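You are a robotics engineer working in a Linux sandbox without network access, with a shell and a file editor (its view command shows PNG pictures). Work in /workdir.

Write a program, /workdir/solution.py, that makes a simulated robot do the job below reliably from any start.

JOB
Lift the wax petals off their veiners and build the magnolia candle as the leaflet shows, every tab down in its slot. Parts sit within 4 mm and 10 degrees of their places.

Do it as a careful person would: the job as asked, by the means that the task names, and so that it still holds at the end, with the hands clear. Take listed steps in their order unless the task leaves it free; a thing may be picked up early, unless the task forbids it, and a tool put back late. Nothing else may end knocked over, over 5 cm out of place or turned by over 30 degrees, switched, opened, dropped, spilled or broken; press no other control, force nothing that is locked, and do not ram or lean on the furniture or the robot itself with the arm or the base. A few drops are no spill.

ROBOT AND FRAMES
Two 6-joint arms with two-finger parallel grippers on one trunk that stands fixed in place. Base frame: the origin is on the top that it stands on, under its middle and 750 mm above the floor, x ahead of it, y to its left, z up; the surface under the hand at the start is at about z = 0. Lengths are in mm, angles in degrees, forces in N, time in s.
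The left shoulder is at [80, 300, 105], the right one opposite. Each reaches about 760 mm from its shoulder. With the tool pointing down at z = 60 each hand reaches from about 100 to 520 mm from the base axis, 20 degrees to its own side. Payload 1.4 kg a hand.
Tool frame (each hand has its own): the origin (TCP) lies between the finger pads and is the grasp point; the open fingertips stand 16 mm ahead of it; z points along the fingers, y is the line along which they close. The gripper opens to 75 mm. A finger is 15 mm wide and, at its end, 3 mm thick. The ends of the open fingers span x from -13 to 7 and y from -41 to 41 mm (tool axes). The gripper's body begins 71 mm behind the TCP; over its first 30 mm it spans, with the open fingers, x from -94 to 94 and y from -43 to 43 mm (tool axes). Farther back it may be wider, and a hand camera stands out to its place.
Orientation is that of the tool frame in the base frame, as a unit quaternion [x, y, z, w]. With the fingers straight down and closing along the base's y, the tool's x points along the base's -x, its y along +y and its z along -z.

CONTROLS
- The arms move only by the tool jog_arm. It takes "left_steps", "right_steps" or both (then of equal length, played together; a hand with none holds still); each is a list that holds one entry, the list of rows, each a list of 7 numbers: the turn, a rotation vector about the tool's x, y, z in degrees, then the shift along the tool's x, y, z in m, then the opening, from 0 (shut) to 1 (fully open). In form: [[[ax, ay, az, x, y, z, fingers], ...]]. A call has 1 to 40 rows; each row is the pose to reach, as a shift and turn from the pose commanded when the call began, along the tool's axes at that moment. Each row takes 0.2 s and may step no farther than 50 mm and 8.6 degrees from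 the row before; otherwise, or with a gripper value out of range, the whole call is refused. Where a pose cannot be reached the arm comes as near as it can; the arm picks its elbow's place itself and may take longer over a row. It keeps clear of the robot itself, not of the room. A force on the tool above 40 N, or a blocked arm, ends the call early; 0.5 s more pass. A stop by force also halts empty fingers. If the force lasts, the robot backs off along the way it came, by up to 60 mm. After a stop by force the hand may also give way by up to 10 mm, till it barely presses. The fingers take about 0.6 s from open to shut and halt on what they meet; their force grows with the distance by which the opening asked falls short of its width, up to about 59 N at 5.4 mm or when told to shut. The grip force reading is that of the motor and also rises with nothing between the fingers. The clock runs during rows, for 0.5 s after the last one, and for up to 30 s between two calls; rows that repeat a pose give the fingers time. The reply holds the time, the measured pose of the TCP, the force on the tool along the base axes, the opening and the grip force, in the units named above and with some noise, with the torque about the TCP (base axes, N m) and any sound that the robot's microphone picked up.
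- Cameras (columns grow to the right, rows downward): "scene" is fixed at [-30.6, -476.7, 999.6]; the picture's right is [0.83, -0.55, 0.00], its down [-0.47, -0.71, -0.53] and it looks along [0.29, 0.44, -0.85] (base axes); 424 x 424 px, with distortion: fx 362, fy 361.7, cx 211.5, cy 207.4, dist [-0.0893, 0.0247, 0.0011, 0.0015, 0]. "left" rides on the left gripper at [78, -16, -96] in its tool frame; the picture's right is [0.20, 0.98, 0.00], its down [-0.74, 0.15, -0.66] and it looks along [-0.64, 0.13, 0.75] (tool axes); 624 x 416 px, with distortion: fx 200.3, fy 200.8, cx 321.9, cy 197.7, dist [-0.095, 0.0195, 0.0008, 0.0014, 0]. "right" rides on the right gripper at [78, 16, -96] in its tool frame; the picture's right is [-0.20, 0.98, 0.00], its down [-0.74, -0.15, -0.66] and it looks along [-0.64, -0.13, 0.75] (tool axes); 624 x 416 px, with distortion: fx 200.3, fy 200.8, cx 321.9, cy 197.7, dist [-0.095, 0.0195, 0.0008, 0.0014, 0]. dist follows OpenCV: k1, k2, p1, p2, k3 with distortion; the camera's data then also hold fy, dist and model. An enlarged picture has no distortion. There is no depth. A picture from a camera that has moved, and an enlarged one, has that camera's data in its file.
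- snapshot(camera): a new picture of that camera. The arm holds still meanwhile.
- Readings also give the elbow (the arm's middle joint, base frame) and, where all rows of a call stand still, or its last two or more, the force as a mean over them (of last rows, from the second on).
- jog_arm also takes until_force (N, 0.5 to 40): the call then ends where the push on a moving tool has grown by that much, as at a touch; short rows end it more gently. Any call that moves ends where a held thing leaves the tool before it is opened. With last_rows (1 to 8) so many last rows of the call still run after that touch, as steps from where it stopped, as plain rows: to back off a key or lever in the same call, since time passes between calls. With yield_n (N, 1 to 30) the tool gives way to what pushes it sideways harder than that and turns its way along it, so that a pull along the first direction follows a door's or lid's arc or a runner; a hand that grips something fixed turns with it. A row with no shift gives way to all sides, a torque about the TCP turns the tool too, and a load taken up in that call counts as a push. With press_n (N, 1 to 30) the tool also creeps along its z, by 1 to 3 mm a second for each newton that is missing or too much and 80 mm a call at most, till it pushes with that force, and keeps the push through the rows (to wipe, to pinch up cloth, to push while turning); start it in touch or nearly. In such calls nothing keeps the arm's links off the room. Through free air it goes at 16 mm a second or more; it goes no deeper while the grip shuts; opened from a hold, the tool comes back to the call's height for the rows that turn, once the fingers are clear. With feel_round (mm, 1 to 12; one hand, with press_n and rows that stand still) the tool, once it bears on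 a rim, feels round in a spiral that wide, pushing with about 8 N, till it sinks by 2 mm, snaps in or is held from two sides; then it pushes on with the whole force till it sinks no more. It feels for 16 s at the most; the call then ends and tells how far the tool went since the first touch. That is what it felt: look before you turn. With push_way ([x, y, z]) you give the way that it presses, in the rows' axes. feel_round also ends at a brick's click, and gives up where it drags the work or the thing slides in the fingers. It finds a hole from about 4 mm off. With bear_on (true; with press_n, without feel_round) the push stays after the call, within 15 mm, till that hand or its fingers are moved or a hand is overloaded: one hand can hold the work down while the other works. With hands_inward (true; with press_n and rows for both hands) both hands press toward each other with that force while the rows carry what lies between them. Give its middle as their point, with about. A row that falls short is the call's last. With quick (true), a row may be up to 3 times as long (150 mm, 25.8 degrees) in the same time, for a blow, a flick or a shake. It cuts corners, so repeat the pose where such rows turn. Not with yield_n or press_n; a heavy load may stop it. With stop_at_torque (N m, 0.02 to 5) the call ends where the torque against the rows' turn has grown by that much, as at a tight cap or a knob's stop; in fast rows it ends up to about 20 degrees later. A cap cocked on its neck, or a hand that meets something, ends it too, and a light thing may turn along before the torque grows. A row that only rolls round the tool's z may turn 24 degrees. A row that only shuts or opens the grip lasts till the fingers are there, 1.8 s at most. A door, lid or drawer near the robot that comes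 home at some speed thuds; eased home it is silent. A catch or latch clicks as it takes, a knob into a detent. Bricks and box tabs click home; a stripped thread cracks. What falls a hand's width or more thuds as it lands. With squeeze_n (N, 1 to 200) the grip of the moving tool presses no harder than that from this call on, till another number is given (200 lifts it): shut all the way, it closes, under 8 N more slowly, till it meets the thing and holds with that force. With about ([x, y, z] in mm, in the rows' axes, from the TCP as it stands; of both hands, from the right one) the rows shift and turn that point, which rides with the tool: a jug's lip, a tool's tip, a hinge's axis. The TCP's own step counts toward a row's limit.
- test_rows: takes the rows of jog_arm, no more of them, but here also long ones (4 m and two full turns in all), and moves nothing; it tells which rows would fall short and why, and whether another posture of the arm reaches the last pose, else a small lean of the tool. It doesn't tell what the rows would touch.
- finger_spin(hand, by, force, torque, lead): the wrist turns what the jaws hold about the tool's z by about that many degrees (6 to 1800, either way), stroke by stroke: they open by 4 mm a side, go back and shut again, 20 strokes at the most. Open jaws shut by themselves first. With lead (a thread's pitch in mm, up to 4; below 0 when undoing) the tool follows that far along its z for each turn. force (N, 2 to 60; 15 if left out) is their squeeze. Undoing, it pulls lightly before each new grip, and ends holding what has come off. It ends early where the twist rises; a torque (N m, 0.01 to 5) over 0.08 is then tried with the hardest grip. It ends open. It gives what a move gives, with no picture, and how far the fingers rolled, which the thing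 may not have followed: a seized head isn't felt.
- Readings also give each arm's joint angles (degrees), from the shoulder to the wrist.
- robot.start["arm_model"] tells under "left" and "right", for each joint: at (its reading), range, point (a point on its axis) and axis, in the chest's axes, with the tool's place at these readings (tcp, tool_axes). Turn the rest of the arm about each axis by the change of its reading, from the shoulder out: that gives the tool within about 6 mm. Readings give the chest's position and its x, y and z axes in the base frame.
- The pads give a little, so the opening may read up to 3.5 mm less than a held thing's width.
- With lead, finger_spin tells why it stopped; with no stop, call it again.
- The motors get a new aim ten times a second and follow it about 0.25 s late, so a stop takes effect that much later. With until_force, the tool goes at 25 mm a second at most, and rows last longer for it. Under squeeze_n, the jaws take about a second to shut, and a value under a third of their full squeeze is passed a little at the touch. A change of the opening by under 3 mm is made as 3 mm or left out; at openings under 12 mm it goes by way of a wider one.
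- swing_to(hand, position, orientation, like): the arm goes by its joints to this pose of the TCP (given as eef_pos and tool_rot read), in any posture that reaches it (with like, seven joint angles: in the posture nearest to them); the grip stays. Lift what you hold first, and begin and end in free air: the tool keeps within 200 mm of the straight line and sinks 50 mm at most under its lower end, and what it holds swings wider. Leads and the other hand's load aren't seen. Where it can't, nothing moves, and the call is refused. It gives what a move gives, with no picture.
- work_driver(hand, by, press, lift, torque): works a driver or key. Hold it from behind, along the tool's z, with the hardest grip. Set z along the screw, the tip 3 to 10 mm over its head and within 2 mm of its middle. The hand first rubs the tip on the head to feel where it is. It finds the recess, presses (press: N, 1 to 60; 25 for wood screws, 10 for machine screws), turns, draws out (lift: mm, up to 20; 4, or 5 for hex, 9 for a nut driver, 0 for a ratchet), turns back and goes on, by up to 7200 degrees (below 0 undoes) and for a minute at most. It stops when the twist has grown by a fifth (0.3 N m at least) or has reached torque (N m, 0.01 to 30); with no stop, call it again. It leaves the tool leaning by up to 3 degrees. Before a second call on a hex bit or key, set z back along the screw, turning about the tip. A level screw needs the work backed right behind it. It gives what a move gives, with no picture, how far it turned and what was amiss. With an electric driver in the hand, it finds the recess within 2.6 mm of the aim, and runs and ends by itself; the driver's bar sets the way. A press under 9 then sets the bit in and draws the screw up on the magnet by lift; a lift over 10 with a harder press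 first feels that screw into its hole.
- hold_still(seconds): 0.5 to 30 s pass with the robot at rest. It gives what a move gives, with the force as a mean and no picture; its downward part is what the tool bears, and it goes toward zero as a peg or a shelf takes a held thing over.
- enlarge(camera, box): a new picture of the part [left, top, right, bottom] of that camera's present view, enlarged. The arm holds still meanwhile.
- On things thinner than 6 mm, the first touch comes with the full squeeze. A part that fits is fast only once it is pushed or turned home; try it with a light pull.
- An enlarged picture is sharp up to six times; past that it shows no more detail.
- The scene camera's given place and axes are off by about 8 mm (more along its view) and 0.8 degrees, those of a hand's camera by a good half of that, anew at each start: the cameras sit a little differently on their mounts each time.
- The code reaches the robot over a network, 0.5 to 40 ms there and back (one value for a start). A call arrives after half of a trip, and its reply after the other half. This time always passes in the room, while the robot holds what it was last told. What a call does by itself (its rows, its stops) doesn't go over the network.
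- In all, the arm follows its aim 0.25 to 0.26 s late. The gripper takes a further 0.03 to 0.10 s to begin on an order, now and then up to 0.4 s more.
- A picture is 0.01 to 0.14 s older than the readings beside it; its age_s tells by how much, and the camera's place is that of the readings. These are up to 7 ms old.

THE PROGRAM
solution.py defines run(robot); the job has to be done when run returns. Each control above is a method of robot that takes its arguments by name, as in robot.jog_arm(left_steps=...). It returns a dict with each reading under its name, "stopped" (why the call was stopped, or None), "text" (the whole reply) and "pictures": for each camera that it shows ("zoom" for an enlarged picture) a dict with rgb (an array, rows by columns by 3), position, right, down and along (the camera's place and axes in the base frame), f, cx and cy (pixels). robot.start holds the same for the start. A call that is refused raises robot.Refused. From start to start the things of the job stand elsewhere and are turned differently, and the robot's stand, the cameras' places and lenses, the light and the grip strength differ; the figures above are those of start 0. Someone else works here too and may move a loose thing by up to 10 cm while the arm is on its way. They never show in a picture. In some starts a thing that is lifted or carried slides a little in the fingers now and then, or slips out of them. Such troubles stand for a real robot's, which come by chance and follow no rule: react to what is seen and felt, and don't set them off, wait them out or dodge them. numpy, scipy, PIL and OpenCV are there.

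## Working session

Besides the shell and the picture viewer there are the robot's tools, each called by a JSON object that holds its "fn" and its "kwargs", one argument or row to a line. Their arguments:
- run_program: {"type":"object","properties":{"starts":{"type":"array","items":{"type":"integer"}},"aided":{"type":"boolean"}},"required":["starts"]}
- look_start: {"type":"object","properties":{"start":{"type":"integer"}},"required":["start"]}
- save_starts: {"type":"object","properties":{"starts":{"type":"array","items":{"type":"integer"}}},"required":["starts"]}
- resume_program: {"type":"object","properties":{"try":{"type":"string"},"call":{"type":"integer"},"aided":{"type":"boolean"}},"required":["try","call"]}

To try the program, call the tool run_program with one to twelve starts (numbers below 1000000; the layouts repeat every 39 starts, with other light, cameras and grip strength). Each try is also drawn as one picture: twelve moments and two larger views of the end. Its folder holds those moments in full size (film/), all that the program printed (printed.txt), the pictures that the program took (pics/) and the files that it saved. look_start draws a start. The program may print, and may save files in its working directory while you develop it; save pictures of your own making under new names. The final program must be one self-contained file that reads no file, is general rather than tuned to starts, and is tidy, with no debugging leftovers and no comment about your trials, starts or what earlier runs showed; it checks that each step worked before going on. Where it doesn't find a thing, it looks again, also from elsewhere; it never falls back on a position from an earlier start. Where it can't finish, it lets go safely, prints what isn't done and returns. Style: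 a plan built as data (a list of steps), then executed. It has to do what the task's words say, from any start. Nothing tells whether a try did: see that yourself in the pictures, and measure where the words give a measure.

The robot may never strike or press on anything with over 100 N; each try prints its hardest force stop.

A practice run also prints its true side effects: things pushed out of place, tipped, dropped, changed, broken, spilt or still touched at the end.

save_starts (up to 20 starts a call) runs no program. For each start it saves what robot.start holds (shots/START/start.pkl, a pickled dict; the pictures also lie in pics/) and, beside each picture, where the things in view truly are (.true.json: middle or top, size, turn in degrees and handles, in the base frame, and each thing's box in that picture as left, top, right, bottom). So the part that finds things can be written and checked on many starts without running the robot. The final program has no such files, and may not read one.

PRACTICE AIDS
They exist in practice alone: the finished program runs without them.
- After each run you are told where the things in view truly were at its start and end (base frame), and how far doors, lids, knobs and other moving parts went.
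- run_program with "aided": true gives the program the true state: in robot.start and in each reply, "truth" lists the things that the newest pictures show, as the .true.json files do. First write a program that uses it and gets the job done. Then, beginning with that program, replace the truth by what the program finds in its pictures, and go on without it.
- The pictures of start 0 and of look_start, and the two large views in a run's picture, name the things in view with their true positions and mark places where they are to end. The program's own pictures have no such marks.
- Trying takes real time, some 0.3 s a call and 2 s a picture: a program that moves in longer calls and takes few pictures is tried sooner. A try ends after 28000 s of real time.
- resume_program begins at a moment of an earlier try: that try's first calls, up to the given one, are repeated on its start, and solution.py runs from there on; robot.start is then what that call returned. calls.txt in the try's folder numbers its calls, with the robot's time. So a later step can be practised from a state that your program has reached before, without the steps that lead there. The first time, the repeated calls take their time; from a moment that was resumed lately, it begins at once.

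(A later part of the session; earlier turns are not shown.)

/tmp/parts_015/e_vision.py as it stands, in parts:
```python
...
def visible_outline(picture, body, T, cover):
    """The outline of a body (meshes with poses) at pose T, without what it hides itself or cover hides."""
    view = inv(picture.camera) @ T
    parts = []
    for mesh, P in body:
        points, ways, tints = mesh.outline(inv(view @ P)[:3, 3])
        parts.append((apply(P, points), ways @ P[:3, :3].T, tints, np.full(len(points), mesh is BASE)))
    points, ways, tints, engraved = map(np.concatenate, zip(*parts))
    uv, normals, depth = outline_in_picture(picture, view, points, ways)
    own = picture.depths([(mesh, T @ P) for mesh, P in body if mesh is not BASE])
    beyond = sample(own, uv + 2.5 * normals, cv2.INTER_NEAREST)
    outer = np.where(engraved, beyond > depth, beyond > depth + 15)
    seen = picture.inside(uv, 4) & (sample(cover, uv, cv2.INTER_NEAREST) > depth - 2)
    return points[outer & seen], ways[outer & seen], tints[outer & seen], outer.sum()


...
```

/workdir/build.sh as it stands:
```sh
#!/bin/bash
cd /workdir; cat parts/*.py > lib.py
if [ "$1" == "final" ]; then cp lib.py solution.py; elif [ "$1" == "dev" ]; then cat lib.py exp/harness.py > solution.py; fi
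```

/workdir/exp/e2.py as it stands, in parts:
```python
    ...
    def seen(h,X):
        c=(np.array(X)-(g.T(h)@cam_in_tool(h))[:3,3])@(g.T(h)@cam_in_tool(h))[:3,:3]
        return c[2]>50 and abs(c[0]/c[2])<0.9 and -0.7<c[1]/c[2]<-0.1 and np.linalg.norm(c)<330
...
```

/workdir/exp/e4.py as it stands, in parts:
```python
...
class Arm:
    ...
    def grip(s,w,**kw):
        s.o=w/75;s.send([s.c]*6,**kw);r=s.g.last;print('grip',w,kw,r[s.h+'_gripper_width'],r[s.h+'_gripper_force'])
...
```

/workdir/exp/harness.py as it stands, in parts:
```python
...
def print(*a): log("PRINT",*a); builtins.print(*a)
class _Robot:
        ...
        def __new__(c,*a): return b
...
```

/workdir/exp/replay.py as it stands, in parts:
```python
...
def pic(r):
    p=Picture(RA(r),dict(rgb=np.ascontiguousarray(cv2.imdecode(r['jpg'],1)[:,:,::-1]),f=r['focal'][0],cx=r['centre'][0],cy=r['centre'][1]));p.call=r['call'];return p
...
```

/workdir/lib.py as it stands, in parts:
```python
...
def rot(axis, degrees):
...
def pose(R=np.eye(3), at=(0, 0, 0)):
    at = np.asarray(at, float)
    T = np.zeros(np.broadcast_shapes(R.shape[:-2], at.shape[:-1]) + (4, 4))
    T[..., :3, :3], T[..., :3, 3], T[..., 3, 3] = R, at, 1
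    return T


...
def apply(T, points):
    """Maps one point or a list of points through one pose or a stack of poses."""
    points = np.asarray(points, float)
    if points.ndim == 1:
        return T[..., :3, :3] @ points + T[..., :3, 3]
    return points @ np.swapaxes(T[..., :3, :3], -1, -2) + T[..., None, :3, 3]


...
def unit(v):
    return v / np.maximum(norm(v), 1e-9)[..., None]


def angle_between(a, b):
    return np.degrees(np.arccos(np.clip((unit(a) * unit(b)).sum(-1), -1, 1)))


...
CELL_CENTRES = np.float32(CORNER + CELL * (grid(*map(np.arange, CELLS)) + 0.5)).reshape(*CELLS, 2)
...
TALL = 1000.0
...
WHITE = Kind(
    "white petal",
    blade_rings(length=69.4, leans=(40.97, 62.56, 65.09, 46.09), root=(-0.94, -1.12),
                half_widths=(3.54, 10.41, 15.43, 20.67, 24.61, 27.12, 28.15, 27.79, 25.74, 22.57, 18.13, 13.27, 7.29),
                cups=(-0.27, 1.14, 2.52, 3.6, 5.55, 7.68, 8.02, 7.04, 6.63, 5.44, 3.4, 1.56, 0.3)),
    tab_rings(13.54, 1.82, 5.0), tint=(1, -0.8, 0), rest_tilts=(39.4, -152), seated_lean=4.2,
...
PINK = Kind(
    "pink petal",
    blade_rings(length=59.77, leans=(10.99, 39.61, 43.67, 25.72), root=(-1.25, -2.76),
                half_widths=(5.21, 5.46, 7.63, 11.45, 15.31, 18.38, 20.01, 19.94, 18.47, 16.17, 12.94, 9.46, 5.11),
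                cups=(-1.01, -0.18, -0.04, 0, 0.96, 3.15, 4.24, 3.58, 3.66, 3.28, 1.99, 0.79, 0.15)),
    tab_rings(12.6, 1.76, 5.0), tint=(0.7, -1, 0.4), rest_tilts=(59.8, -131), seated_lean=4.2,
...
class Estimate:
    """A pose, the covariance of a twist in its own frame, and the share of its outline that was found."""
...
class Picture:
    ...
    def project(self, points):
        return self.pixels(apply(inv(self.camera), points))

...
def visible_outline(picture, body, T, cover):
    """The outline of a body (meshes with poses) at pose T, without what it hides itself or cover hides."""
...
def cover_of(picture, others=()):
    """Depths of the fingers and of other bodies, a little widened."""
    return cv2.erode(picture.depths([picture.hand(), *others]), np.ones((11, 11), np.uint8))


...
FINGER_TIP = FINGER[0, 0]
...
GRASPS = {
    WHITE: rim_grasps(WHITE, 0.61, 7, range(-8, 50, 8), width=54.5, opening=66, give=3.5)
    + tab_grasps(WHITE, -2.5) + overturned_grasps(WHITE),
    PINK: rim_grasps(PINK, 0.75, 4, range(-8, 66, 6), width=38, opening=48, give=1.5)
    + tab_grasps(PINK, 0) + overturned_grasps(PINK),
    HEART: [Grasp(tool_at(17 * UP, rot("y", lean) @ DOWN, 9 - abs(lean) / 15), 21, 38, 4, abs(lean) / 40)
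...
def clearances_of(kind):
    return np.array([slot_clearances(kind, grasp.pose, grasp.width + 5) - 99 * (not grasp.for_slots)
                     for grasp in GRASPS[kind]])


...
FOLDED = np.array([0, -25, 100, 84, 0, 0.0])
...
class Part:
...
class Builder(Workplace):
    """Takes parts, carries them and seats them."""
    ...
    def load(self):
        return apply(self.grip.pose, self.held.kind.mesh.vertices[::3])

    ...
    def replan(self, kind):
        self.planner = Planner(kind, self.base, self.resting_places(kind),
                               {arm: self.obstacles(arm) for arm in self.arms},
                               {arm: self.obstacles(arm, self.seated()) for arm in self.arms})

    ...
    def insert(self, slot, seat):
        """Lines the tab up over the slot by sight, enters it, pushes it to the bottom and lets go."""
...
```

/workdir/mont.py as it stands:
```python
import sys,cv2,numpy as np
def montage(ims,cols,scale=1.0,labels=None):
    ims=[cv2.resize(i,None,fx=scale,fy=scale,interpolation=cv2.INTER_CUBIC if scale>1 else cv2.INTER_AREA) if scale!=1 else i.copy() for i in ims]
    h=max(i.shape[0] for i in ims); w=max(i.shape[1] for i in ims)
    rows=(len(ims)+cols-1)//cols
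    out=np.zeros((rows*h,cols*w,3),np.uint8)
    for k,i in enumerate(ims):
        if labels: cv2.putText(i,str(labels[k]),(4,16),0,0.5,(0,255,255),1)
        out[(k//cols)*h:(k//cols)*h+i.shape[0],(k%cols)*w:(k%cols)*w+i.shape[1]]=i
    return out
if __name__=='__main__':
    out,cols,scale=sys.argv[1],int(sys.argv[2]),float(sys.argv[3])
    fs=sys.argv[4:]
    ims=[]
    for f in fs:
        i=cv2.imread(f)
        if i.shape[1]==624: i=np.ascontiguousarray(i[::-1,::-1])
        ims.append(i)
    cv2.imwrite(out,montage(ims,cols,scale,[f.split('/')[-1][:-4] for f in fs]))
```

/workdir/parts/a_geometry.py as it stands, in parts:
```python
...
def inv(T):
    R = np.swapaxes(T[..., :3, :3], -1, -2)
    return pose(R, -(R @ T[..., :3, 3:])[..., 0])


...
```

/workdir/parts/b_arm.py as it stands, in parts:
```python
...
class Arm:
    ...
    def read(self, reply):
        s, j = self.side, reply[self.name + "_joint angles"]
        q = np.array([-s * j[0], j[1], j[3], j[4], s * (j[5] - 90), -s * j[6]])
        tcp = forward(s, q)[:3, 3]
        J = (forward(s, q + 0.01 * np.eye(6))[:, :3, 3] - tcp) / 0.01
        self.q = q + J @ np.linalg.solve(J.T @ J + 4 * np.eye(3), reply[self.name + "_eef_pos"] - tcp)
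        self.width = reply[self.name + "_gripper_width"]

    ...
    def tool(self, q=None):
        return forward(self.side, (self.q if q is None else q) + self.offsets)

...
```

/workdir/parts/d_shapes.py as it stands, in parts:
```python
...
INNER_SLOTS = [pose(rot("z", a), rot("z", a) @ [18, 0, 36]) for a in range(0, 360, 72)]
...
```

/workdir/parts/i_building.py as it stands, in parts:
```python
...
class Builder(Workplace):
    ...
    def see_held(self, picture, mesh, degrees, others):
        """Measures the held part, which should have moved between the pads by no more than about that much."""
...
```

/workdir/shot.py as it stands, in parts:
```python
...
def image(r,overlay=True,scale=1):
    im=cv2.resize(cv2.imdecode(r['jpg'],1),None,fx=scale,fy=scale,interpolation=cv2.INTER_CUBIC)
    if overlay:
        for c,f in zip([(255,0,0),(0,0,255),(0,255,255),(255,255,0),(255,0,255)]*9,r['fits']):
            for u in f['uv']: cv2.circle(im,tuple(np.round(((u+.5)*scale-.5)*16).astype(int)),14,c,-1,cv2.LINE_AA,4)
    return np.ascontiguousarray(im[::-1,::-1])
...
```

View /workdir/v/s.png

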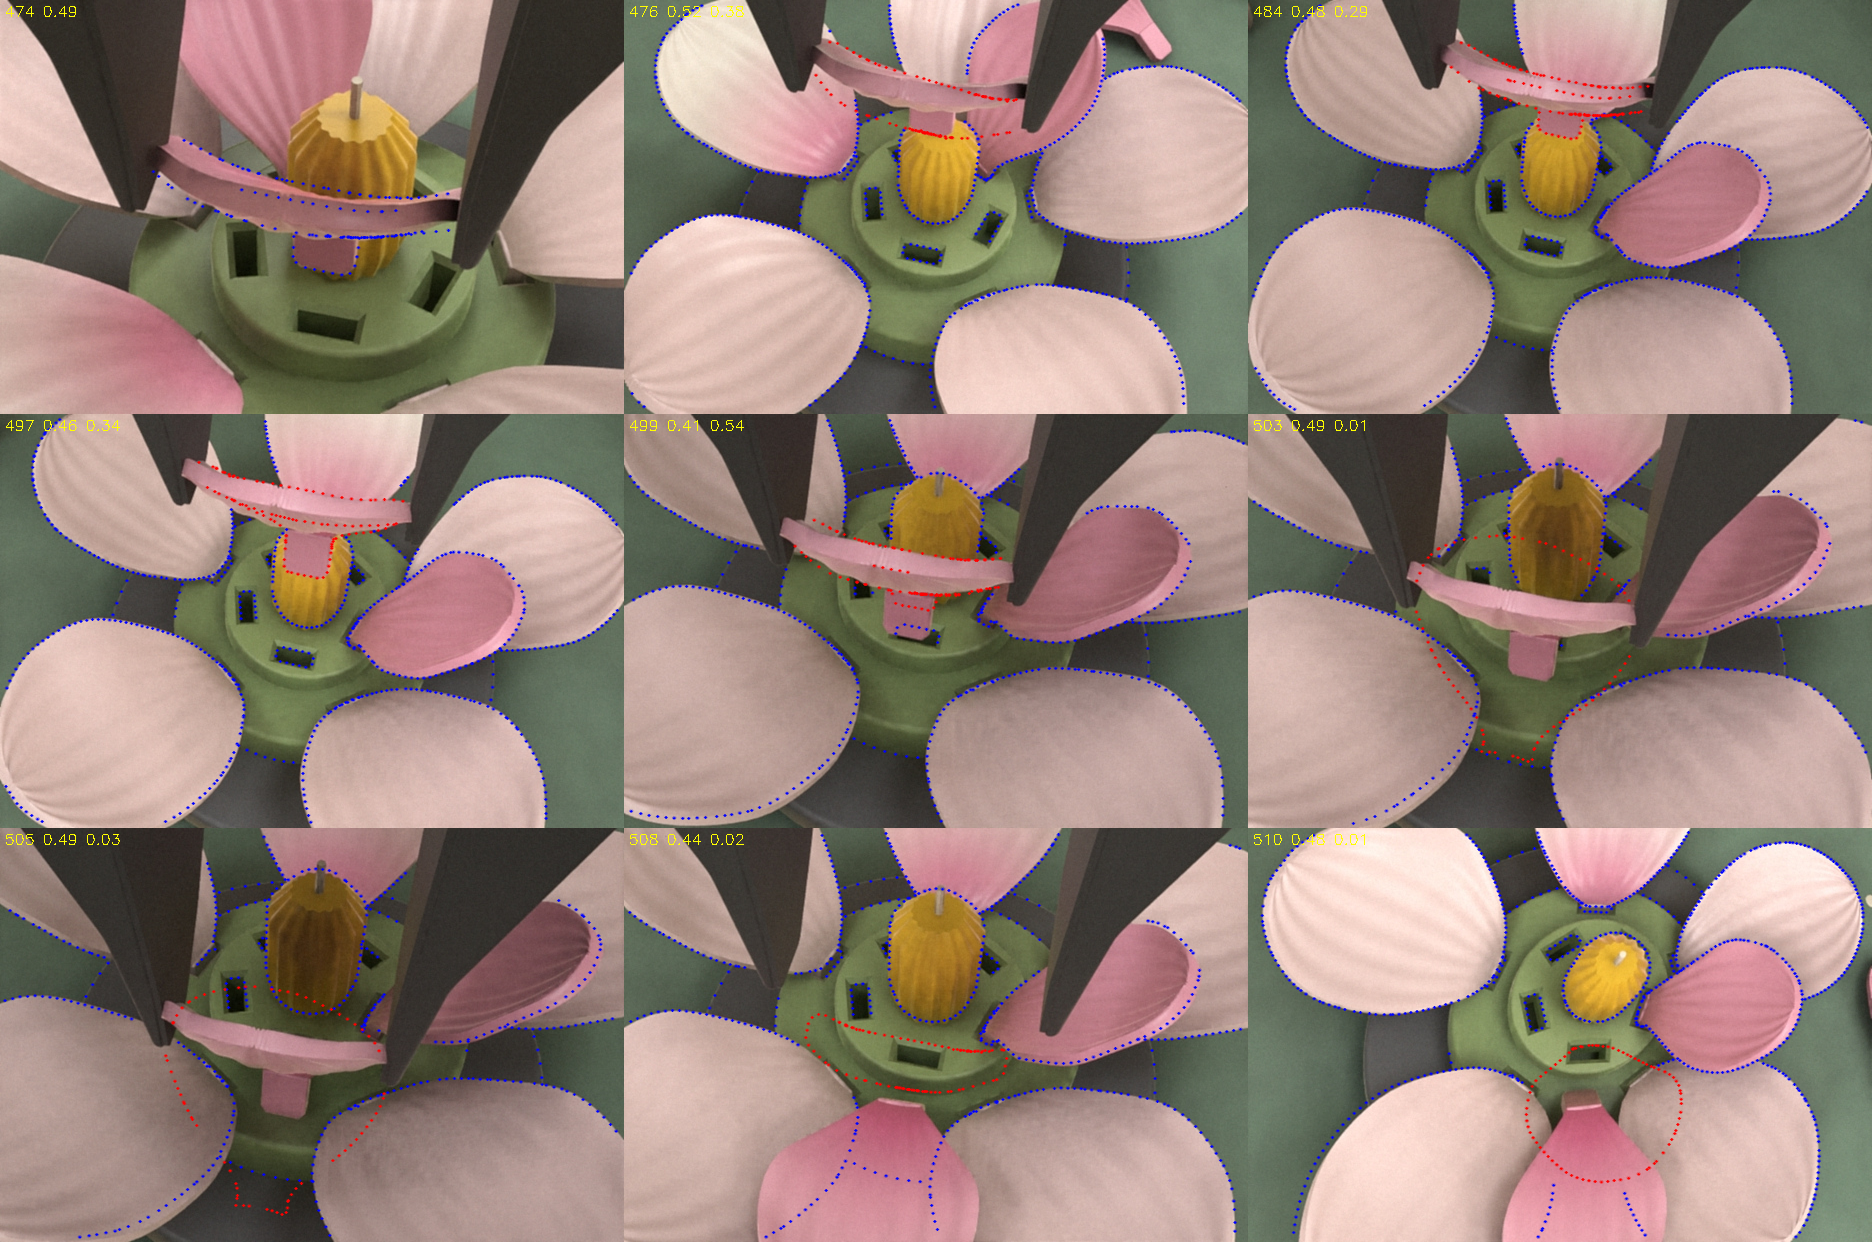

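```bash
cd /workdir && ./build.sh && python3 - <<'E'
from lib import *
np.set_printoptions(precision=1,suppress=True,linewidth=200)
for kind in (WHITE,PINK):
    rim=kind.body[:,8:10].mean(1);face=unit(np.cross(rim[-1]-rim[0],[0,1,0]))
    C=clearances_of(kind)
    for g,c in zip(GRASPS[kind],C):
        if not g.for_slots: continue
        G=g.pose
        print(kind.name[:5],"B" if G[0,0]>0 else "A","phi %3.0f"%np.degrees(np.arctan2(G[0,2],-G[2,2])),"view %3.0f"%angle_between(apply(G,[78,0,-96])-kind.middle,face),"cost %.2f"%g.cost,c)
E
grep -h "insert" runs/018*/log.txt | awk '{print $5,$8,$10}' | sort | uniq -c | sort -k2,3 -k4n | awk '{printf "%s %s %s x%s; ",$2,$3,$4,$1}'
```

```text
white A phi  -8 view   6 cost 0.04 [35.6 19.  80.1 80.1 19. ]
white B phi  -8 view  74 cost 0.61 [33.1 15.8 62.7 62.7 15.8]
white A phi   0 view   1 cost 0.00 [35.7 18.6 73.4 73.4 18.6]
white B phi   0 view  67 cost 0.04 [31.9 15.4 61.9 61.9 15.4]
white A phi   8 view   9 cost 0.04 [35.9 18.7 57.8 57.8 18.7]
white B phi   8 view  59 cost 0.04 [30.7 13.8 57.5 57.5 13.8]
white A phi  16 view  17 cost 0.08 [36.4 18.4 41.5 41.5 18.4]
white B phi  16 view  52 cost 0.08 [30.  12.2 41.2 41.2 12.2]
white A phi  24 view  24 cost 0.12 [37.  17.8 24.8 24.8 17.8]
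white B phi  24 view  44 cost 0.12 [29.7 10.2 22.9 22.9 10.2]
white A phi  32 view  32 cost 0.16 [37.4 16.8  8.3  8.3 16.8]
white B phi  32 view  37 cost 0.16 [29.6  8.   6.2  6.2  8. ]
white A phi  40 view  40 cost 0.20 [31.4 15.5 -3.4 -3.4 15.5]
white B phi  40 view  30 cost 0.20 [23.6  5.8 -6.3 -6.3  5.8]
white A phi  48 view  48 cost 0.24 [ 18.1  14.  -12.7 -12.7  14. ]
white B phi  48 view  22 cost 0.24 [ 13.5   1.9 -13.7 -13.7   1.9]
pink  A phi  -8 view  32 cost 0.04 [20.   6.3 49.  49.   6.3]
pink  B phi  -8 view  97 cost 2.24 [22.2  5.7 39.  39.   5.7]
pink  A phi  -2 view  26 cost 0.01 [20.7  6.3 49.3 49.3  6.3]
pink  B phi  -2 view  91 cost 1.83 [22.4  5.5 38.4 38.4  5.5]
pink  A phi   4 view  21 cost 0.02 [21.6  6.4 49.6 49.6  6.4]
pink  B phi   4 view  86 cost 1.45 [22.7  5.4 38.2 38.2  5.4]
pink  A phi  10 view  15 cost 0.05 [22.4  6.7 49.5 49.5  6.7]
pink  B phi  10 view  81 cost 1.10 [23.1  5.5 36.1 36.1  5.5]
pink  A phi  16 view   9 cost 0.08 [23.2  6.5 46.2 46.2  6.5]
pink  B phi  16 view  75 cost 0.75 [23.   5.3 30.1 30.1  5.3]
pink  A phi  22 view   4 cost 0.11 [24.   6.2 38.  38.   6.2]
pink  B phi  22 view  70 cost 0.39 [20.9  4.7 22.5 22.5  4.7]
pink  A phi  28 view   2 cost 0.14 [24.   6.2 30.2 30.2  6.2]
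pink  B phi  28 view  65 cost 0.14 [18.7  4.  11.5 11.5  4. ]
pink  A phi  34 view   8 cost 0.17 [20.3  6.2 22.9 22.9  6.2]
pink  B phi  34 view  59 cost 0.17 [16.5  3.3 -5.7 -5.7  3.3]
pink  A phi  40 view  14 cost 0.20 [ 7.1  6.  16.  16.   6. ]
pink  B phi  40 view  54 cost 0.20 [  2.6   2.6 -11.  -11.    2.6]
pink  A phi  46 view  20 cost 0.23 [-3.6  5.7  9.6  9.6  5.7]
pink  B phi  46 view  48 cost 0.23 [ -4.7   1.9 -11.6 -11.6   1.9]
pink  A phi  52 view  26 cost 0.26 [-12.7   5.3   3.9   3.9   5.3]
pink  B phi  52 view  43 cost 0.26 [-13.7   0.7 -11.9 -11.9   0.7]
pink  A phi  58 view  33 cost 0.29 [-22.8   4.8  -1.1  -1.1   4.8]
pink  B phi  58 view  37 cost 0.29 [-23.   -0.5 -12.  -12.   -0.5]
pink  A phi  64 view  39 cost 0.32 [-32.4   4.1  -5.2  -5.2   4.1]
pink  B phi  64 view  32 cost 0.32 [-33.4  -2.6 -12.4 -12.4  -2.6]
heart phi side x2; pink A 28 x1; pink A 40 x1; pink B -2 x6; white A 8 x2; white A 16 x3; white A 24 x4; white A 28 x1; white A 32 x1; white A 40 x1; white B -0 x1; white B 0 x4; white B 1 x1; white B 2 x1; white B 8 x6; white B 16 x1; 
```

```bash
cd /workdir && ls exp; sed -n 1,200p exp/mock.py | cut -c1-220
```

```text
armerr.py
armfit.py
base0.py
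basefit.py
cal.pkl
clear.py
cover.py
data.py
e1.py
e2.py
e3.py
e4.py
e5.py
e6.py
fing.py
fing2.py
fits_h.pkl
fits_ph.pkl
fits_w.pkl
harness.py
mock.py
petal0.py
petalfit.py
pink.npy
pink2.npy
r1.py
r2.py
replay.py
shapefit.py
shapefit2.py
small.py
t1.py
t2.py
t3.py
t4.py
t5.py
t6.py
t7.py
vis.py
white.npy
white2.npy
import pickle,json,glob,os,sys,time,numpy as np,cv2
from scipy.spatial.transform import Rotation
sys.path.insert(0,'/workdir')
import lib as L
from lib import *
COL={'white petal':(191,170,163),'pink petal':(179,125,136),'heart':(152,120,46)}
class Mock:
    class Refused(Exception): pass
    def __init__(s,n,trouble=''):
        r=s.r=np.random.default_rng(n);s.trouble=trouble;s.start=pickle.load(open('/workdir/shots/%d/start.pkl'%(n%20),'rb'))
        A={h:Arm(s,h) for h in SIDES};s.q={h:a.q for h,a in A.items()};s.cmd=dict(s.q);s.A=A
        s.off={h:r.normal(0,1.5,6) for h in A};s.mount={h:a.nominal_mount@from_twist(r.normal(0,1,6)*np.r_[[.005]*3,2,2,4]) for h,a in A.items()}
        s.t=0;s.w={h:75. for h in A};s.calls=0;s.pics=0;s.cpu=0;s.held=None;s.lens={h:dict(s.start['pictures'][h]) for h in A}
        B=np.array([r.choice([285,335]),r.choice([-155,-55,45,145,245]),0]);s.base=pose(at=B);s.parts=[];s.boxes=[];used=[]
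        def spot(lo,hi):
            while 1:
                p=np.array([r.uniform(170,B[0]+130),B[1]+r.uniform(lo,hi),0])
                if norm(p-B)>115 and abs(p[1])<520 and all(norm(p-u)>85 for u in used) and norm(p[:2]-[60,300*np.sign(p[1])])>150: used.append(p);return p
        for k,lo,hi in [(WHITE,-100,440)]*5+[(PINK,-440,100)]*5+[(HEART,-400,-100)]:
            s.parts.append([k,resting(k,rot('z',r.uniform(0,360))@rot('y',k.rest_tilts['o' in trouble and r.random()<.4]),spot(lo,hi))])
        for i in range(4): s.boxes.append(pose(at=spot(-440,440)))
        s.box=Mesh([box_rings([(-25,25,-18,18,0),(-25,25,-18,18,25)])])
        for h in A: s.start['pictures'][h]=s.render(h,s.lens[h])
    def tool(s,h): return forward(SIDES[h],s.q[h]+s.off[h])
    def render(s,h,lens):
        t0=time.process_time();s.pics+=1
        P=Picture(s.A[h],dict(lens,rgb=np.zeros((416,624,3),np.uint8)));view=inv(s.tool(h)@s.mount[h]);im=np.zeros((832,1248,3),np.uint8)+np.uint8([85,100,85])
        def poly(X,c):
            l=apply(view,X)
            if l[:,2].min()>10: cv2.fillPoly(im,[np.round((P.pixels(l)*2+.5)*16).astype(np.int32)],c,8,4)
        circ=lambda r,z:apply(s.base,rot('z',np.arange(0,360,5))[:,:,0]*r+z*UP)
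        for z in np.arange(0,14.1,2): poly(circ(62-.9*(z==14),z),(50,62,52))
        for z in np.arange(14,28.1,2): poly(circ(40.12-.5*(z==28),z),(110,125,84))
        mouth=np.array([[1,1,0],[1,-1,0],[-1,-1,0],[-1,1,0]])*SLOT_HALF_SIZE-CHAMFER*UP
        for S in OUTER_SLOTS: poly(apply(s.base@S,mouth),(25,30,20))
        for z in np.arange(28,36.1,2): poly(circ(24,z),(110,125,84))
        for S in INNER_SLOTS: poly(apply(s.base@S,mouth),(25,30,20))
        poly(circ(6.3,36),(25,30,20))
        tris=[]
        for mesh,T,c in [(k.crown if norm(T[:3,3]-s.base[:3,3]-30*UP)<36 and T[2,3]<37 else k.mesh,T,COL[k.name]) for k,T in s.parts]+[(s.box,T,(125,120,112)) for T in s.boxes]+[(finger_mesh(s.w[h]),s.tool(h),(45,45,45))
            f=mesh.facing(inv(view@T)[:3,3]);l=apply(view@T,mesh.vertices)[mesh.faces[f]];sh=.85+.15*(unit(mesh.normals[f])@T[2,:3])
            uv=P.pixels(l);ok=(l[...,2].min(1)>10)&(uv.max(1)>0).all(1)&(uv.min(1)<P.size).all(1)
            tris+=list(zip(l[ok,:,2].mean(1),np.round((uv[ok]*2+.5)*16).astype(np.int32),(sh[ok,None]*c).tolist()))
        for d,u,c in sorted(tris,key=lambda e:-e[0]): cv2.fillConvexPoly(im,u,c,8,4)
        im=cv2.GaussianBlur(cv2.resize(im,(624,416),interpolation=cv2.INTER_AREA),(0,0),.7);s.cpu+=time.process_time()-t0
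        return dict(lens,rgb=im)
    def reply(s,stopped=None,**k):
        r=dict(stopped=stopped,text='',time_s=s.t,**k);s.calls+=1;s.t+=.5
        for h,q in s.q.items():
            d=SIDES[h];r[h+'_joint angles']=[-d*q[0],q[1],0,q[2],q[3],90+d*q[4],-d*q[5]];r[h+'_eef_pos']=forward(d,q)[:3,3];r[h+'_gripper_width']=s.w[h];r[h+'_wrist_force']=np.zeros(3)
        return r
    def swing_to(s,hand,**k): s.cmd[hand]=s.q[hand];return s.reply()
    def hold_still(s,seconds): s.t+=seconds;return s.reply()
    def release(s,why):
        h,p,G=s.held;s.held=None;k,T=p
        for i in range(len(SLOTS[k])):
            S=s.base@seat_of(k,i)
            if norm(apply(T,k.foot)-apply(S,k.foot))<5: print('  mock: seated',k.name,i,np.round(apply(T,k.foot)-apply(S,k.foot),2));p[1]=s.base@standing(k,i);return
        print('  mock:',why,k.name,'from %.1f'%apply(T,k.mesh.vertices)[:,2].min());m=apply(T,k.middle)
        if norm(m[:2]-s.base[:2,3])<115: m[:2]=s.base[:2,3]+unit(m[:2]-s.base[:2,3])*115
        t=np.degrees(np.arctan2(-T[2,0],T[2,2]));yaw=np.degrees(np.arctan2(-T[0,1],T[1,1]));over=not(-35<t<125)
        if k is HEART: over=T[2,2]<.95;yaw=np.degrees(np.arctan2(T[1,2],T[0,2]))
        print('       tilt %.0f'%t);p[1]=resting(k,rot('z',yaw)@rot('y',k.rest_tilts[int(over)]),m)
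    def jog_arm(s,**k):
        for h in s.q:
            if h+'_steps' in k:
                d=SIDES[h];T=forward(d,s.cmd[h]);rows=np.array(k[h+'_steps'][0]);s.t+=.2*len(rows)
                P=T@from_twist(np.c_[np.radians(rows[:,:3]),rows[:,3:6]*1000]);A=np.r_[[T],P];tw=to_twist(inv(A[:-1])@A[1:])
                assert norm(tw[:,3:]).max()<50 and np.degrees(norm(tw[:,:3])).max()<8.6
                Q=inverse(d,P);assert margin(Q).min()>-1.5,Q[margin(Q).argmin()];noise=s.r.normal(0,.08,6)
                for q,o in zip(Q,rows[:,6]*75):
                    b=abs(s.A[h].band(q,np.ones(6))+noise);s.q[h]=np.clip(s.q[h],q-b,q+b);s.cmd[h]=q;T=s.tool(h)
                    if s.held and s.held[0]==h:
                        s.held[1][1]=T@s.held[2]
                        if o>0: s.release('released')
                        elif 's' in s.trouble and s.r.random()<.003: s.release('SLIP');s.w[h]=0;return s.reply('left the tool')
                        else: continue
                    s.w[h]=o
                    if o==0:
                        for p in s.parts:
                            v=apply(inv(T)@p[1],np.r_[p[0].skin,np.linspace(p[0].tab[1],p[0].tab[-1],12).reshape(-1,3)]);v=v[(v[:,2]<15.2)&(v[:,2]>-20)&(v[:,0]<6.7)&(v[:,0]>-5-.9*(15-v[:,2]))&(abs(v[:,1])<35)]
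                            if len(v)>1 and abs(v[:,1].max()+v[:,1].min())<14:
                                s.w[h]=np.ptp(v[:,1])-1;c=(v[:,1].max()+v[:,1].min())/2;s.held=(h,p,pose(at=[0,-c,0])@inv(T)@p[1]);p[1]=T@s.held[2];print('  mock: took',p[0].name,'%.1f off %.1f tip %.1f'%(s.w[h],c,apply(
                    if 'm' in s.trouble and not s.held and s.r.random()<.01:
                        p=min(s.parts,key=lambda p:norm(p[1][:3,3]-T[:3,3]))
                        if 60<norm(p[1][:3,3]-T[:3,3])<130 and norm(p[1][:2,3]-s.base[:2,3])>60:
                            N=pose(at=rot('z',s.r.uniform(0,360))[:,0]*s.r.uniform(20,100))@p[1];m=apply(N,p[0].middle)
                            if all(norm(m-apply(o[1],o[0].middle))>70 for o in s.parts if o is not p) and all(norm(m-b[:3,3])>70 for b in s.boxes) and norm(m-s.base[:3,3])>110: p[1]=N;print('  mock: MOVED',p[0].name)
        return s.reply()
    def snapshot(s,camera): s.calls+=1;return dict(pictures={camera:s.render(camera,s.lens[camera])})
    def enlarge(s,camera,box):
        l=s.lens[camera];assert 0<=box[0]<box[2]<=624 and 0<=box[1]<box[3]<=416,box
        P=Picture(s.A[camera],l);c=cv2.undistortPoints(((np.reshape(box,(2,1,2))-P.centre)/P.focal),np.eye(3),P.distortion)[:,0];f=624/(c[1,0]-c[0,0]);m=c.mean(0)
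        s.calls+=1;return dict(pictures={'zoom':s.render(camera,dict(f=f,cx=312-f*m[0],cy=208-f*m[1]))})
if __name__=='__main__':
    os.makedirs('/tmp/mock',exist_ok=True);os.chdir('/tmp/mock')
    for n in map(int,sys.argv[2:]):
        G={'__name__':'lib'};exec(compile(open('/workdir/solution.py').read(),'/workdir/solution.py','exec'),G);m=Mock(n,sys.argv[1]);t0=time.process_time();G['run'](m);print(n,'sim %.0f calls %d pics %d cpu %.0f'%(m.t,m
```

```bash
cd /workdir && cat > exp/p1.py <<'E'
import sys,pickle;sys.path.insert(0,'/workdir')
import lib
from lib import *
np.set_printoptions(precision=1,suppress=True,linewidth=200)
class R: start=pickle.load(open('/workdir/shots/0/start.pkl','rb'))
def view(kind,g):
    rim=kind.body[:,8:10].mean(1);face=unit(np.cross(rim[-1]-rim[0],[0,1,0]));return angle_between(apply(g.pose,[78,0,-96])-kind.middle,face)
def cost(x,y,yaw,kind):
    b=Builder(R);b.room.seen[:]=np.where((CELL_CENTRES[...,0]<560)&(abs(CELL_CENTRES[...,1])<560),0,TALL);b.base=pose(rot('z',yaw),[x,y,0])
    for a in b.arms: b.parking[a]=FOLDED+[70*a.side,0,0,0,0,0]
    b.replan(kind);return b.planner.to_finish[frozenset()]
for lim in (200,72,66):
    for g in GRASPS[PINK]:
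        if g.for_slots and view(PINK,g)>lim: g.for_slots=False
    clearances_of.cache_clear()
    print('lim',lim)
    for x in (285,335):
        print(x,[np.array([cost(x,y,yaw,PINK) for yaw in (0,18,36,54)]) for y in (-155,-50,0,100,245)])
E
time python3 exp/p1.py
```

```text
lim 200
285 [array([8.3, 7.7, 8. , 8.3]), array([6.6, 7.2, 7.9, 8.2]), array([6.4, 7.4, 8.3, 7.4]), array([7.3, 8.1, 7.9, 7.4]), array([8.4, 8.1, 8.3, 8.5])]
335 [array([9. , 8.5, 8.5, 8.8]), array([11.3,  8.4, 10.2,  9.2]), array([ 8.2,  8.6, 10.5,  8.6]), array([11.5,  8.9,  8.5,  8.2]), array([8.9, 8.5, 8.6, 9. ])]
lim 72
285 [array([200. ,   7.7, 200. , 200. ]), array([6.6, 7.2, 9.1, 8.5]), array([6.4, 8.3, 8.7, 8.3]), array([  7.3, 200. , 200. ,   7.4]), array([200., 200., 200., 200.])]
335 [array([200. ,  10.3, 200. , 200. ]), array([200. ,   9. , 200. ,   9.2]), array([  8.2,   8.6, 200. ,   8.6]), array([200., 200., 200.,   9.]), array([200., 200., 200., 200.])]
lim 66
285 [array([200. ,   8.9, 200. , 200. ]), array([6.6, 8.4, 9.1, 8.5]), array([6.4, 8.3, 8.7, 8.3]), array([  7.3, 200. , 200. ,   8.6]), array([200., 200., 200., 200.])]
335 [array([200. ,  10.3, 200. , 200. ]), array([200. ,   9. , 200. ,   9.2]), array([  8.2,   8.6, 200. ,   8.6]), array([200., 200., 200.,   9.]), array([200., 200., 200., 200.])]
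real	5m43.929s
user	4m25.598s
sys	1m17.888s
```

```bash
cd /workdir && python3 - <<'E'
from shot import *
S=load('018_start1')
ims=[]
for c,box in ((468,None),(474,None),(476,None),(499,None),(501,None),(503,None)):
    im=image(S[c],True,2);ims.append(im[0:640,200:1000])
cv2.imwrite('v/s.png',montage(ims,3,0.8,['468','474','476','499','501','503']))
E
```

```text
(no output)
```

View /workdir/v/s.png

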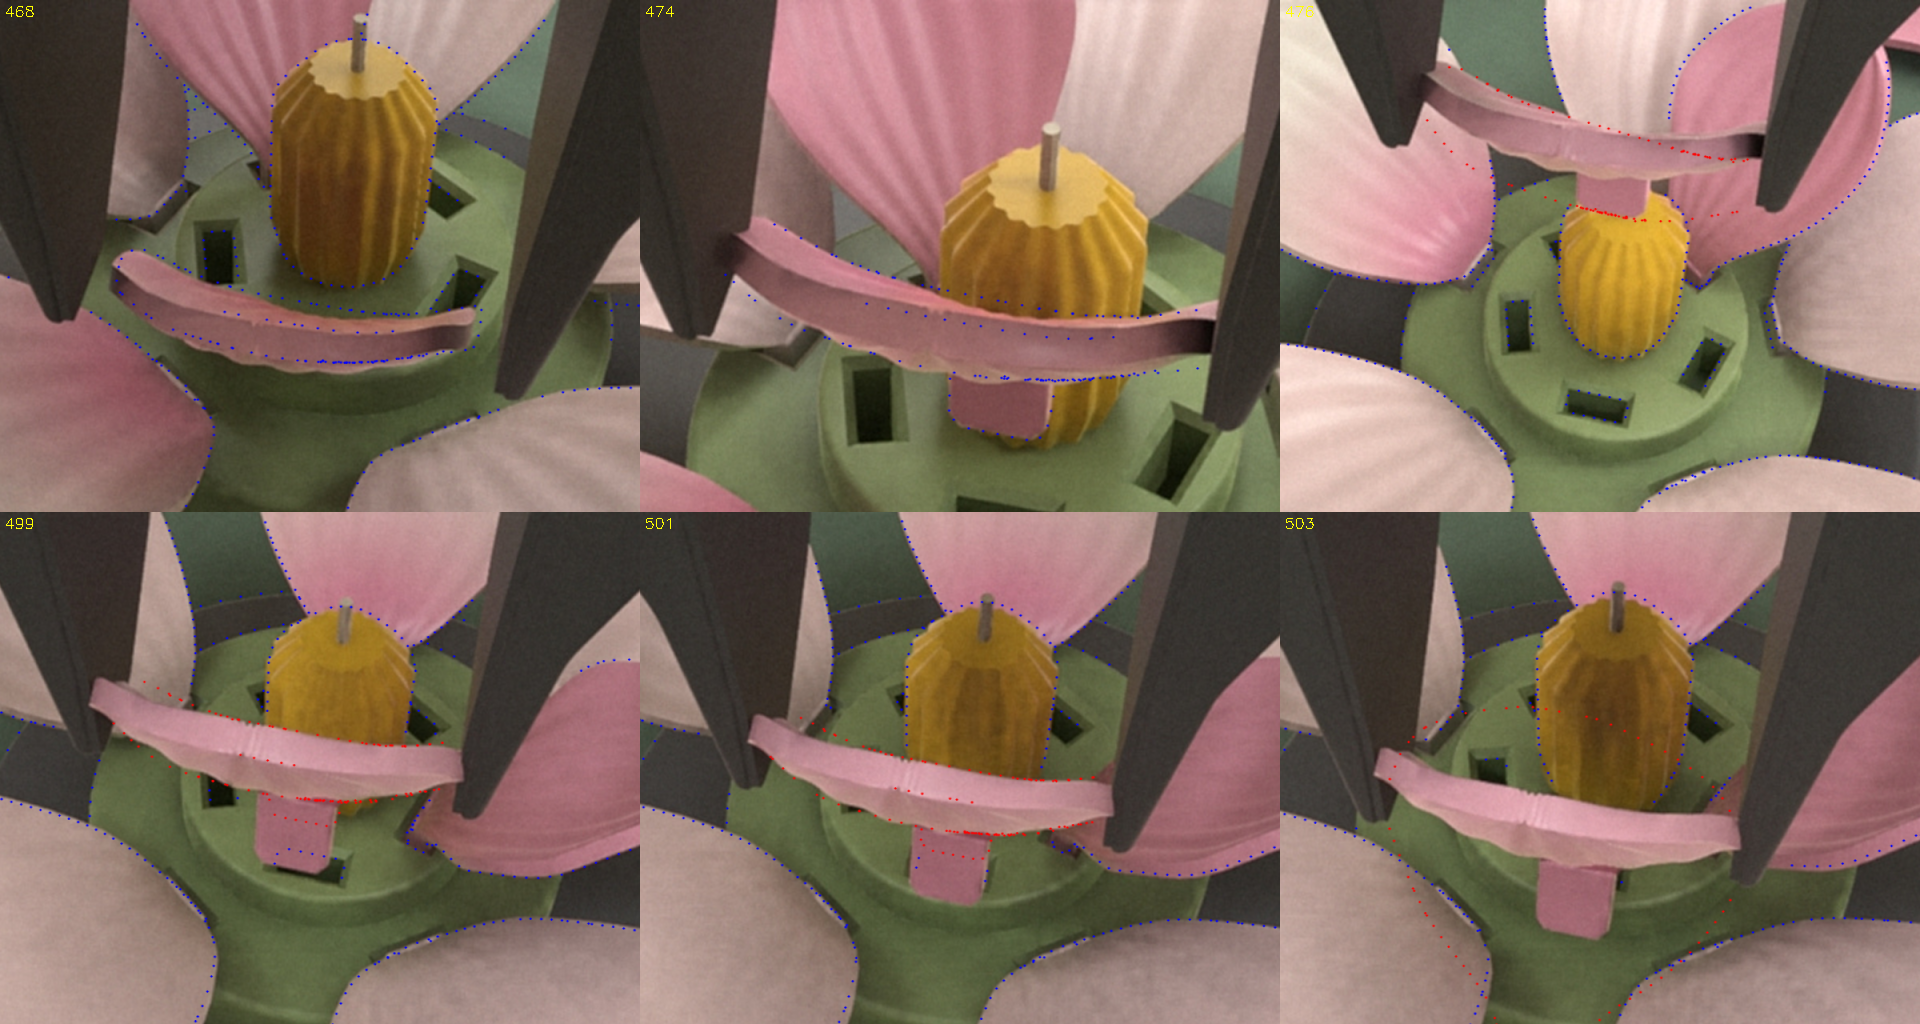

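```bash
cd /workdir && cat exp/replay.py; cat exp/r2.py; grep -H "insert .* pink.* B" runs/01[3-8]*/log.txt | cut -c1-120; grep -H "insert .* white.* B" runs/01[5-8]*/log.txt | cut -c1-120 | head -30
```

```text
import sys,re,pickle,numpy as np,cv2,time
sys.path.insert(0,'/workdir')
import lib
from lib import *
import shot
np.set_printoptions(precision=2,suppress=True,linewidth=190)
KINDS={k.name:k for k in SLOTS}
class RA(Arm):
    mount=None
    def __init__(s,r): s.name=r['arm'];s.side=SIDES[s.name];s.offsets=r['offsets'];s.mount=r['mount'];s.balance=r['balance'];s.q=r['q'];s.width=r['width']
def pic(r):
    p=Picture(RA(r),dict(rgb=np.ascontiguousarray(cv2.imdecode(r['jpg'],1)[:,:,::-1]),f=r['focal'][0],cx=r['centre'][0],cy=r['centre'][1]));p.call=r['call'];return p
def insertions(run):
    S=shot.load(run);out=[];cur=None
    for line in open('/workdir/runs/%s/log.txt'%run):
        m=re.match(r'\[(\d+) \d+s\] +(\w+) ?(.*)',line)
        if not m: continue
        n,what,rest=int(m[1]),m[2],m[3]
        if what=='insert': cur=dict(run=run,slot=int(rest),recs=[],outcome=None,after=None);out.append(cur)
        elif cur and what=='see_held' and 'foot' in rest: cur['recs'].append(S[n])
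        elif cur and what=='PRINT': cur['outcome']='enter' if 'enter' in rest else 'down' if 'go down' in rest else 'other';cur=None
        elif cur and what=='check_seated': cur['outcome']='ok';cur['after']=S[n];cur=None
    out=[c for c in out if c['recs']]
    for c in out:
        f=c['recs'][0]['fits'];c['kind']=KINDS[f[1]['body'][0][0].replace(' crown','')];c['base']=f[0]['prior'][0];c['seated']=[]
        for name,P in f[0]['body'][1:]:
            k=KINDS[name.replace(' crown','')];c['seated'].append((k,int(np.argmin([norm(apply(P,k.foot)[:2]-s[:2,3]) for s in SLOTS[k]]))))
        c['grip']=Estimate(inv(c['recs'][0]['tool'])@f[1]['prior'][0],f[1]['prior'][1])
        c['entered']=[any('crown' in g['body'][0][0] for g in r['fits'][1:]) for r in c['recs']]
        for r in c['recs']+[c['after']]*(c['after'] is not None): r['fits']=[dict(pose=g['pose'],score=g['score']) for g in r['fits']]
    return out
def att(T): return np.degrees([np.arctan2(-T[0,1],T[1,1]),np.arctan2(-T[2,0],T[2,2]),np.arcsin(T[2,1])])
from r1 import *
import shapefit as sf
for variant in (0,1):
    if variant:
        for k,n in((PINK,'pink'),(WHITE,'white')):
            P=np.load('/workdir/exp/%s2.npy'%n);L=-k.foot[2];P[6]+=P[7]-L;P[7]=L;k.body,k.tab=sf.tubes(n,P);k.__post_init__();print(np.round(P,2).tolist())
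    for k in(WHITE,PINK):
        R=[];L=[]
        for c in I:
            if c['kind'] is k and c['outcome'] in('ok','down'):
                R.append(replay(c,True)[-1]);G=inv(c['grip'].pose);L.append('B' if G[0,0]>0 else 'A')
        R=np.array(R);L=np.array(L)
        for s in 'AB': print(variant,k.name,s,(L==s).sum(),np.median(R[L==s],0),R[L==s].std(0))
runs/018_start1/log.txt:[474 705s] insert 2 pink petal left B phi -2 side 1 at [21.31 -0.11 31.85]
runs/018_start1/log.txt:[478 713s] insert 2 pink petal left B phi -2 side 1 at [21.31 -0.11 31.85]
runs/018_start1/log.txt:[482 718s] insert 3 pink petal left B phi -2 side 1 at [21.31 -0.11 31.85]
runs/018_start1/log.txt:[486 725s] insert 2 pink petal left B phi -2 side 1 at [21.31 -0.11 31.85]
runs/018_start1/log.txt:[490 733s] insert 1 pink petal left B phi -2 side 1 at [21.31 -0.11 31.85]
runs/018_start1/log.txt:[494 740s] insert 3 pink petal left B phi -2 side 1 at [21.31 -0.11 31.85]
runs/018_start0/log.txt:[145 255s] insert 1 white petal left B phi 0 side -0 at [31.38  0.11 19.64]
runs/018_start0/log.txt:[172 287s] insert 0 white petal left B phi 8 side -0 at [33.02  0.13 20.32]
runs/018_start0/log.txt:[254 407s] insert 2 white petal left B phi 0 side -0 at [30.34  0.09 19.84]
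runs/018_start1/log.txt:[139 252s] insert 1 white petal left B phi 0 side -0 at [32.05  0.09 20.61]
runs/018_start1/log.txt:[165 282s] insert 0 white petal left B phi 8 side 1 at [31.38  0.23 19.56]
runs/018_start1/log.txt:[296 454s] insert 2 white petal left B phi 1 side 1 at [32.66  0.29 20.85]
runs/018_start2/log.txt:[137 230s] insert 3 white petal left B phi 16 side 0 at [33.92  0.25 20.3 ]
runs/018_start4/log.txt:[194 302s] insert 0 white petal left B phi 8 side -0 at [32.73  0.06 20.23]
runs/018_start4/log.txt:[238 374s] insert 2 white petal left B phi 0 side 0 at [32.64  0.24 20.63]
runs/018_start6/log.txt:[173 286s] insert 0 white petal left B phi 2 side -0 at [26.06  0.1  26.55]
runs/018_start6/log.txt:[198 316s] insert 2 white petal left B phi 8 side -0 at [32.76  0.09 20.28]
runs/018_start6/log.txt:[299 473s] insert 1 white petal left B phi 8 side -0 at [32.64  0.03 19.87]
runs/018_start8/log.txt:[145 266s] insert 1 white petal right B phi 8 side -0 at [32.87 -0.03 20.37]
runs/018_start8/log.txt:[198 329s] insert 3 white petal right B phi -0 side 1 at [31.22  0.06 20.68]
```

```bash
cd /workdir && cat exp/r1.py; cat > exp/r3.py <<'E'
import sys;sys.path.insert(0,'/workdir/exp')
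from replay import *
from mont import montage
S=shot.load('018_start1')
def G(T):
    G=inv(T);return "phi %5.1f side %4.1f at %s"%(np.degrees(np.arctan2(G[0,2],-G[2,2])),np.degrees(np.arcsin(G[1,2])),apply(G,[0,0,FINGER_TIP]))
b=Builder.__new__(Builder);b.held=Part(PINK,None);b.grasp=GRASPS[PINK][3]
r=S[474];f=r['fits'][0];b.grip=Estimate(inv(r['tool'])@f['prior'][0],f['prior'][1])
ims=[];lab=[]
for c in (474,476,480,484,488,492,497,499,501,503,505):
    p=pic(S[c]);b.arm=p.arm
    try: b.see_held(p,PINK.mesh,2,[])
    except Setback as e: print(e)
    T=p.arm.tool()@b.grip.pose
    foot=apply(inv(S[c]['fits'][0]['pose']@INNER_SLOTS[3])@T,PINK.foot) if c>496 else ''
    print(c,'%.2f'%b.grip.score,G(b.grip.pose),foot)
    r=dict(S[c],fits=[dict(uv=p.project(apply(T,visible_outline(p,PINK.whole,T,cover_of(p))[0])))])
    im=shot.image(r,True,2);u=np.array([1248,832])-2*p.project(apply(T,PINK.middle));x,y=int(np.clip(u[0]-330,0,588)),int(np.clip(u[1]-170,0,412));ims.append(im[y:y+420,x:x+660]);lab.append(str(c))
cv2.imwrite('/workdir/v/s.png',montage(ims,4,.72,lab))
E
python3 exp/r3.py
```

```text
from replay import *
I=[c for s in (0,3,5,8) for c in insertions('015_start%d'%s)]
CAN={WHITE:(-0.39,-11.5,4.2),PINK:(-0.39,-11.7,4.2),HEART:(0,-12,0)}
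def can(k,s): x,z,t=CAN[k];return SLOTS[k][s]@pose(rot('y',t),[x,0,z])@pose(at=-k.foot)
def replay(c,marks):
    flower=guess(c['base'],1,2.5,BASE_MIDDLE);grip=c['grip'];k=c['kind'];out=[]
    seated=[(kk.crown,can(kk,s)) for kk,s in c['seated']]
    for r,ent in zip(c['recs'],c['entered']):
        p=pic(r);tool=r['tool'];held=[(k.mesh,tool@grip.pose)];others=[(m,flower.pose@P) for m,P in seated]
        flower=track(p,BASE_BODY+(seated if marks else []),flower.loosened(.4,1,BASE_MIDDLE),cover_of(p,held+([] if marks else others)),search_steps(3*(flower.score==0)))
        others=[(m,flower.pose@P) for m,P in seated]
        pr=grip.loosened([1,2,1],.5,inv(grip.pose)[:3,3]);f=track(p,[(k.crown if ent else k.mesh,np.eye(4))],Estimate(tool@pr.pose,pr.cov),cover_of(p,others),search_steps(2))
        grip=Estimate(inv(tool)@f.pose,f.cov);T=inv(flower.pose@SLOTS[k][c['slot']])@f.pose;out.append(np.r_[apply(T,k.foot),flower.score,f.score])
    return out
if __name__=='__main__':
  for c in I:
    if c['outcome']=='other': continue
    G=inv(c['grip'].pose);r=c['recs'][-1];k=c['kind'];T=inv(r['fits'][0]['pose']@SLOTS[k][c['slot']])@r['fits'][1]['pose']
    print(c['run'][-1],r['call'],k.name[0],len(c['seated']),'B' if G[0,0]>0 else 'A','%3.0f'%np.degrees(np.arctan2(G[0,2],-G[2,2])),'%-5s'%c['outcome'],*['%5.1f %4.1f %5.1f |'%tuple(x[:3])+('' if len(x)<4 else ' %.2f %.2f |'%tuple(x[3:])) for x in(apply(T,k.foot),replay(c,False)[-1],replay(c,True)[-1])])
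474 0.50 phi  -1.7 side  1.2 at [21.16 -0.26 31.58] 
the pink petal can't be made out between the fingers
476 0.50 phi  -1.7 side  1.2 at [21.16 -0.26 31.58] 
the pink petal can't be made out between the fingers
480 0.50 phi  -1.7 side  1.2 at [21.16 -0.26 31.58] 
the pink petal can't be made out between the fingers
484 0.50 phi  -1.7 side  1.2 at [21.16 -0.26 31.58] 
the pink petal can't be made out between the fingers
488 0.50 phi  -1.7 side  1.2 at [21.16 -0.26 31.58] 
the pink petal can't be made out between the fingers
492 0.50 phi  -1.7 side  1.2 at [21.16 -0.26 31.58] 
the pink petal can't be made out between the fingers
497 0.50 phi  -1.7 side  1.2 at [21.16 -0.26 31.58] [-1.16  1.41 57.37]
499 0.43 phi  -0.6 side  1.6 at [19.61 -0.78 31.55] [ 2.3  -0.63 16.34]
501 0.38 phi  -0.3 side  2.2 at [19.66 -0.58 31.71] [-0.02  0.47  5.47]
503 0.46 phi  -0.1 side  1.9 at [19.55 -0.53 31.62] [ 0.46 -0.41 -2.65]
505 0.47 phi  -0.1 side  1.9 at [19.57 -0.38 31.77] [  1.5   -0.96 -13.03]
```

```bash
cd /workdir && python3 - <<'E'
p='parts/e_vision.py'
s=open(p).read()
s=s.replace("outer = np.where(engraved, beyond > depth, beyond > depth + 15)","outer = np.where(engraved, beyond > depth, beyond > depth + (15 if len(body) > 1 else 100))")
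open(p,'w').write(s)
E
./build.sh; python3 exp/r3.py
```

```text
474 0.57 phi  -1.4 side  0.4 at [20.37  0.58 30.8 ] 
476 0.33 phi  -1.2 side  0.6 at [20.38  0.56 30.93] 
480 0.43 phi  -1.2 side  0.8 at [20.47  0.55 31.15] 
484 0.33 phi  -2.4 side  1.1 at [19.9   0.58 31.32] 
488 0.50 phi  -2.9 side  1.2 at [19.56  0.42 31.31] 
the pink petal can't be made out between the fingers
492 0.50 phi  -2.9 side  1.2 at [19.56  0.42 31.31] 
the pink petal can't be made out between the fingers
497 0.50 phi  -2.9 side  1.2 at [19.56  0.42 31.31] [ 1.33  1.2  57.25]
499 0.46 phi  -0.6 side  1.5 at [19.24 -0.22 31.04] [ 2.68 -0.57 16.85]
501 0.56 phi  -0.3 side  1.7 at [19.18 -0.06 31.07] [0.45 0.6  6.12]
503 0.53 phi  -0.3 side  1.8 at [19.14 -0.28 30.93] [ 0.99 -0.32 -2.02]
505 0.57 phi  -0.2 side  1.8 at [19.07 -0.24 31.02] [  2.06  -0.89 -12.3 ]
```

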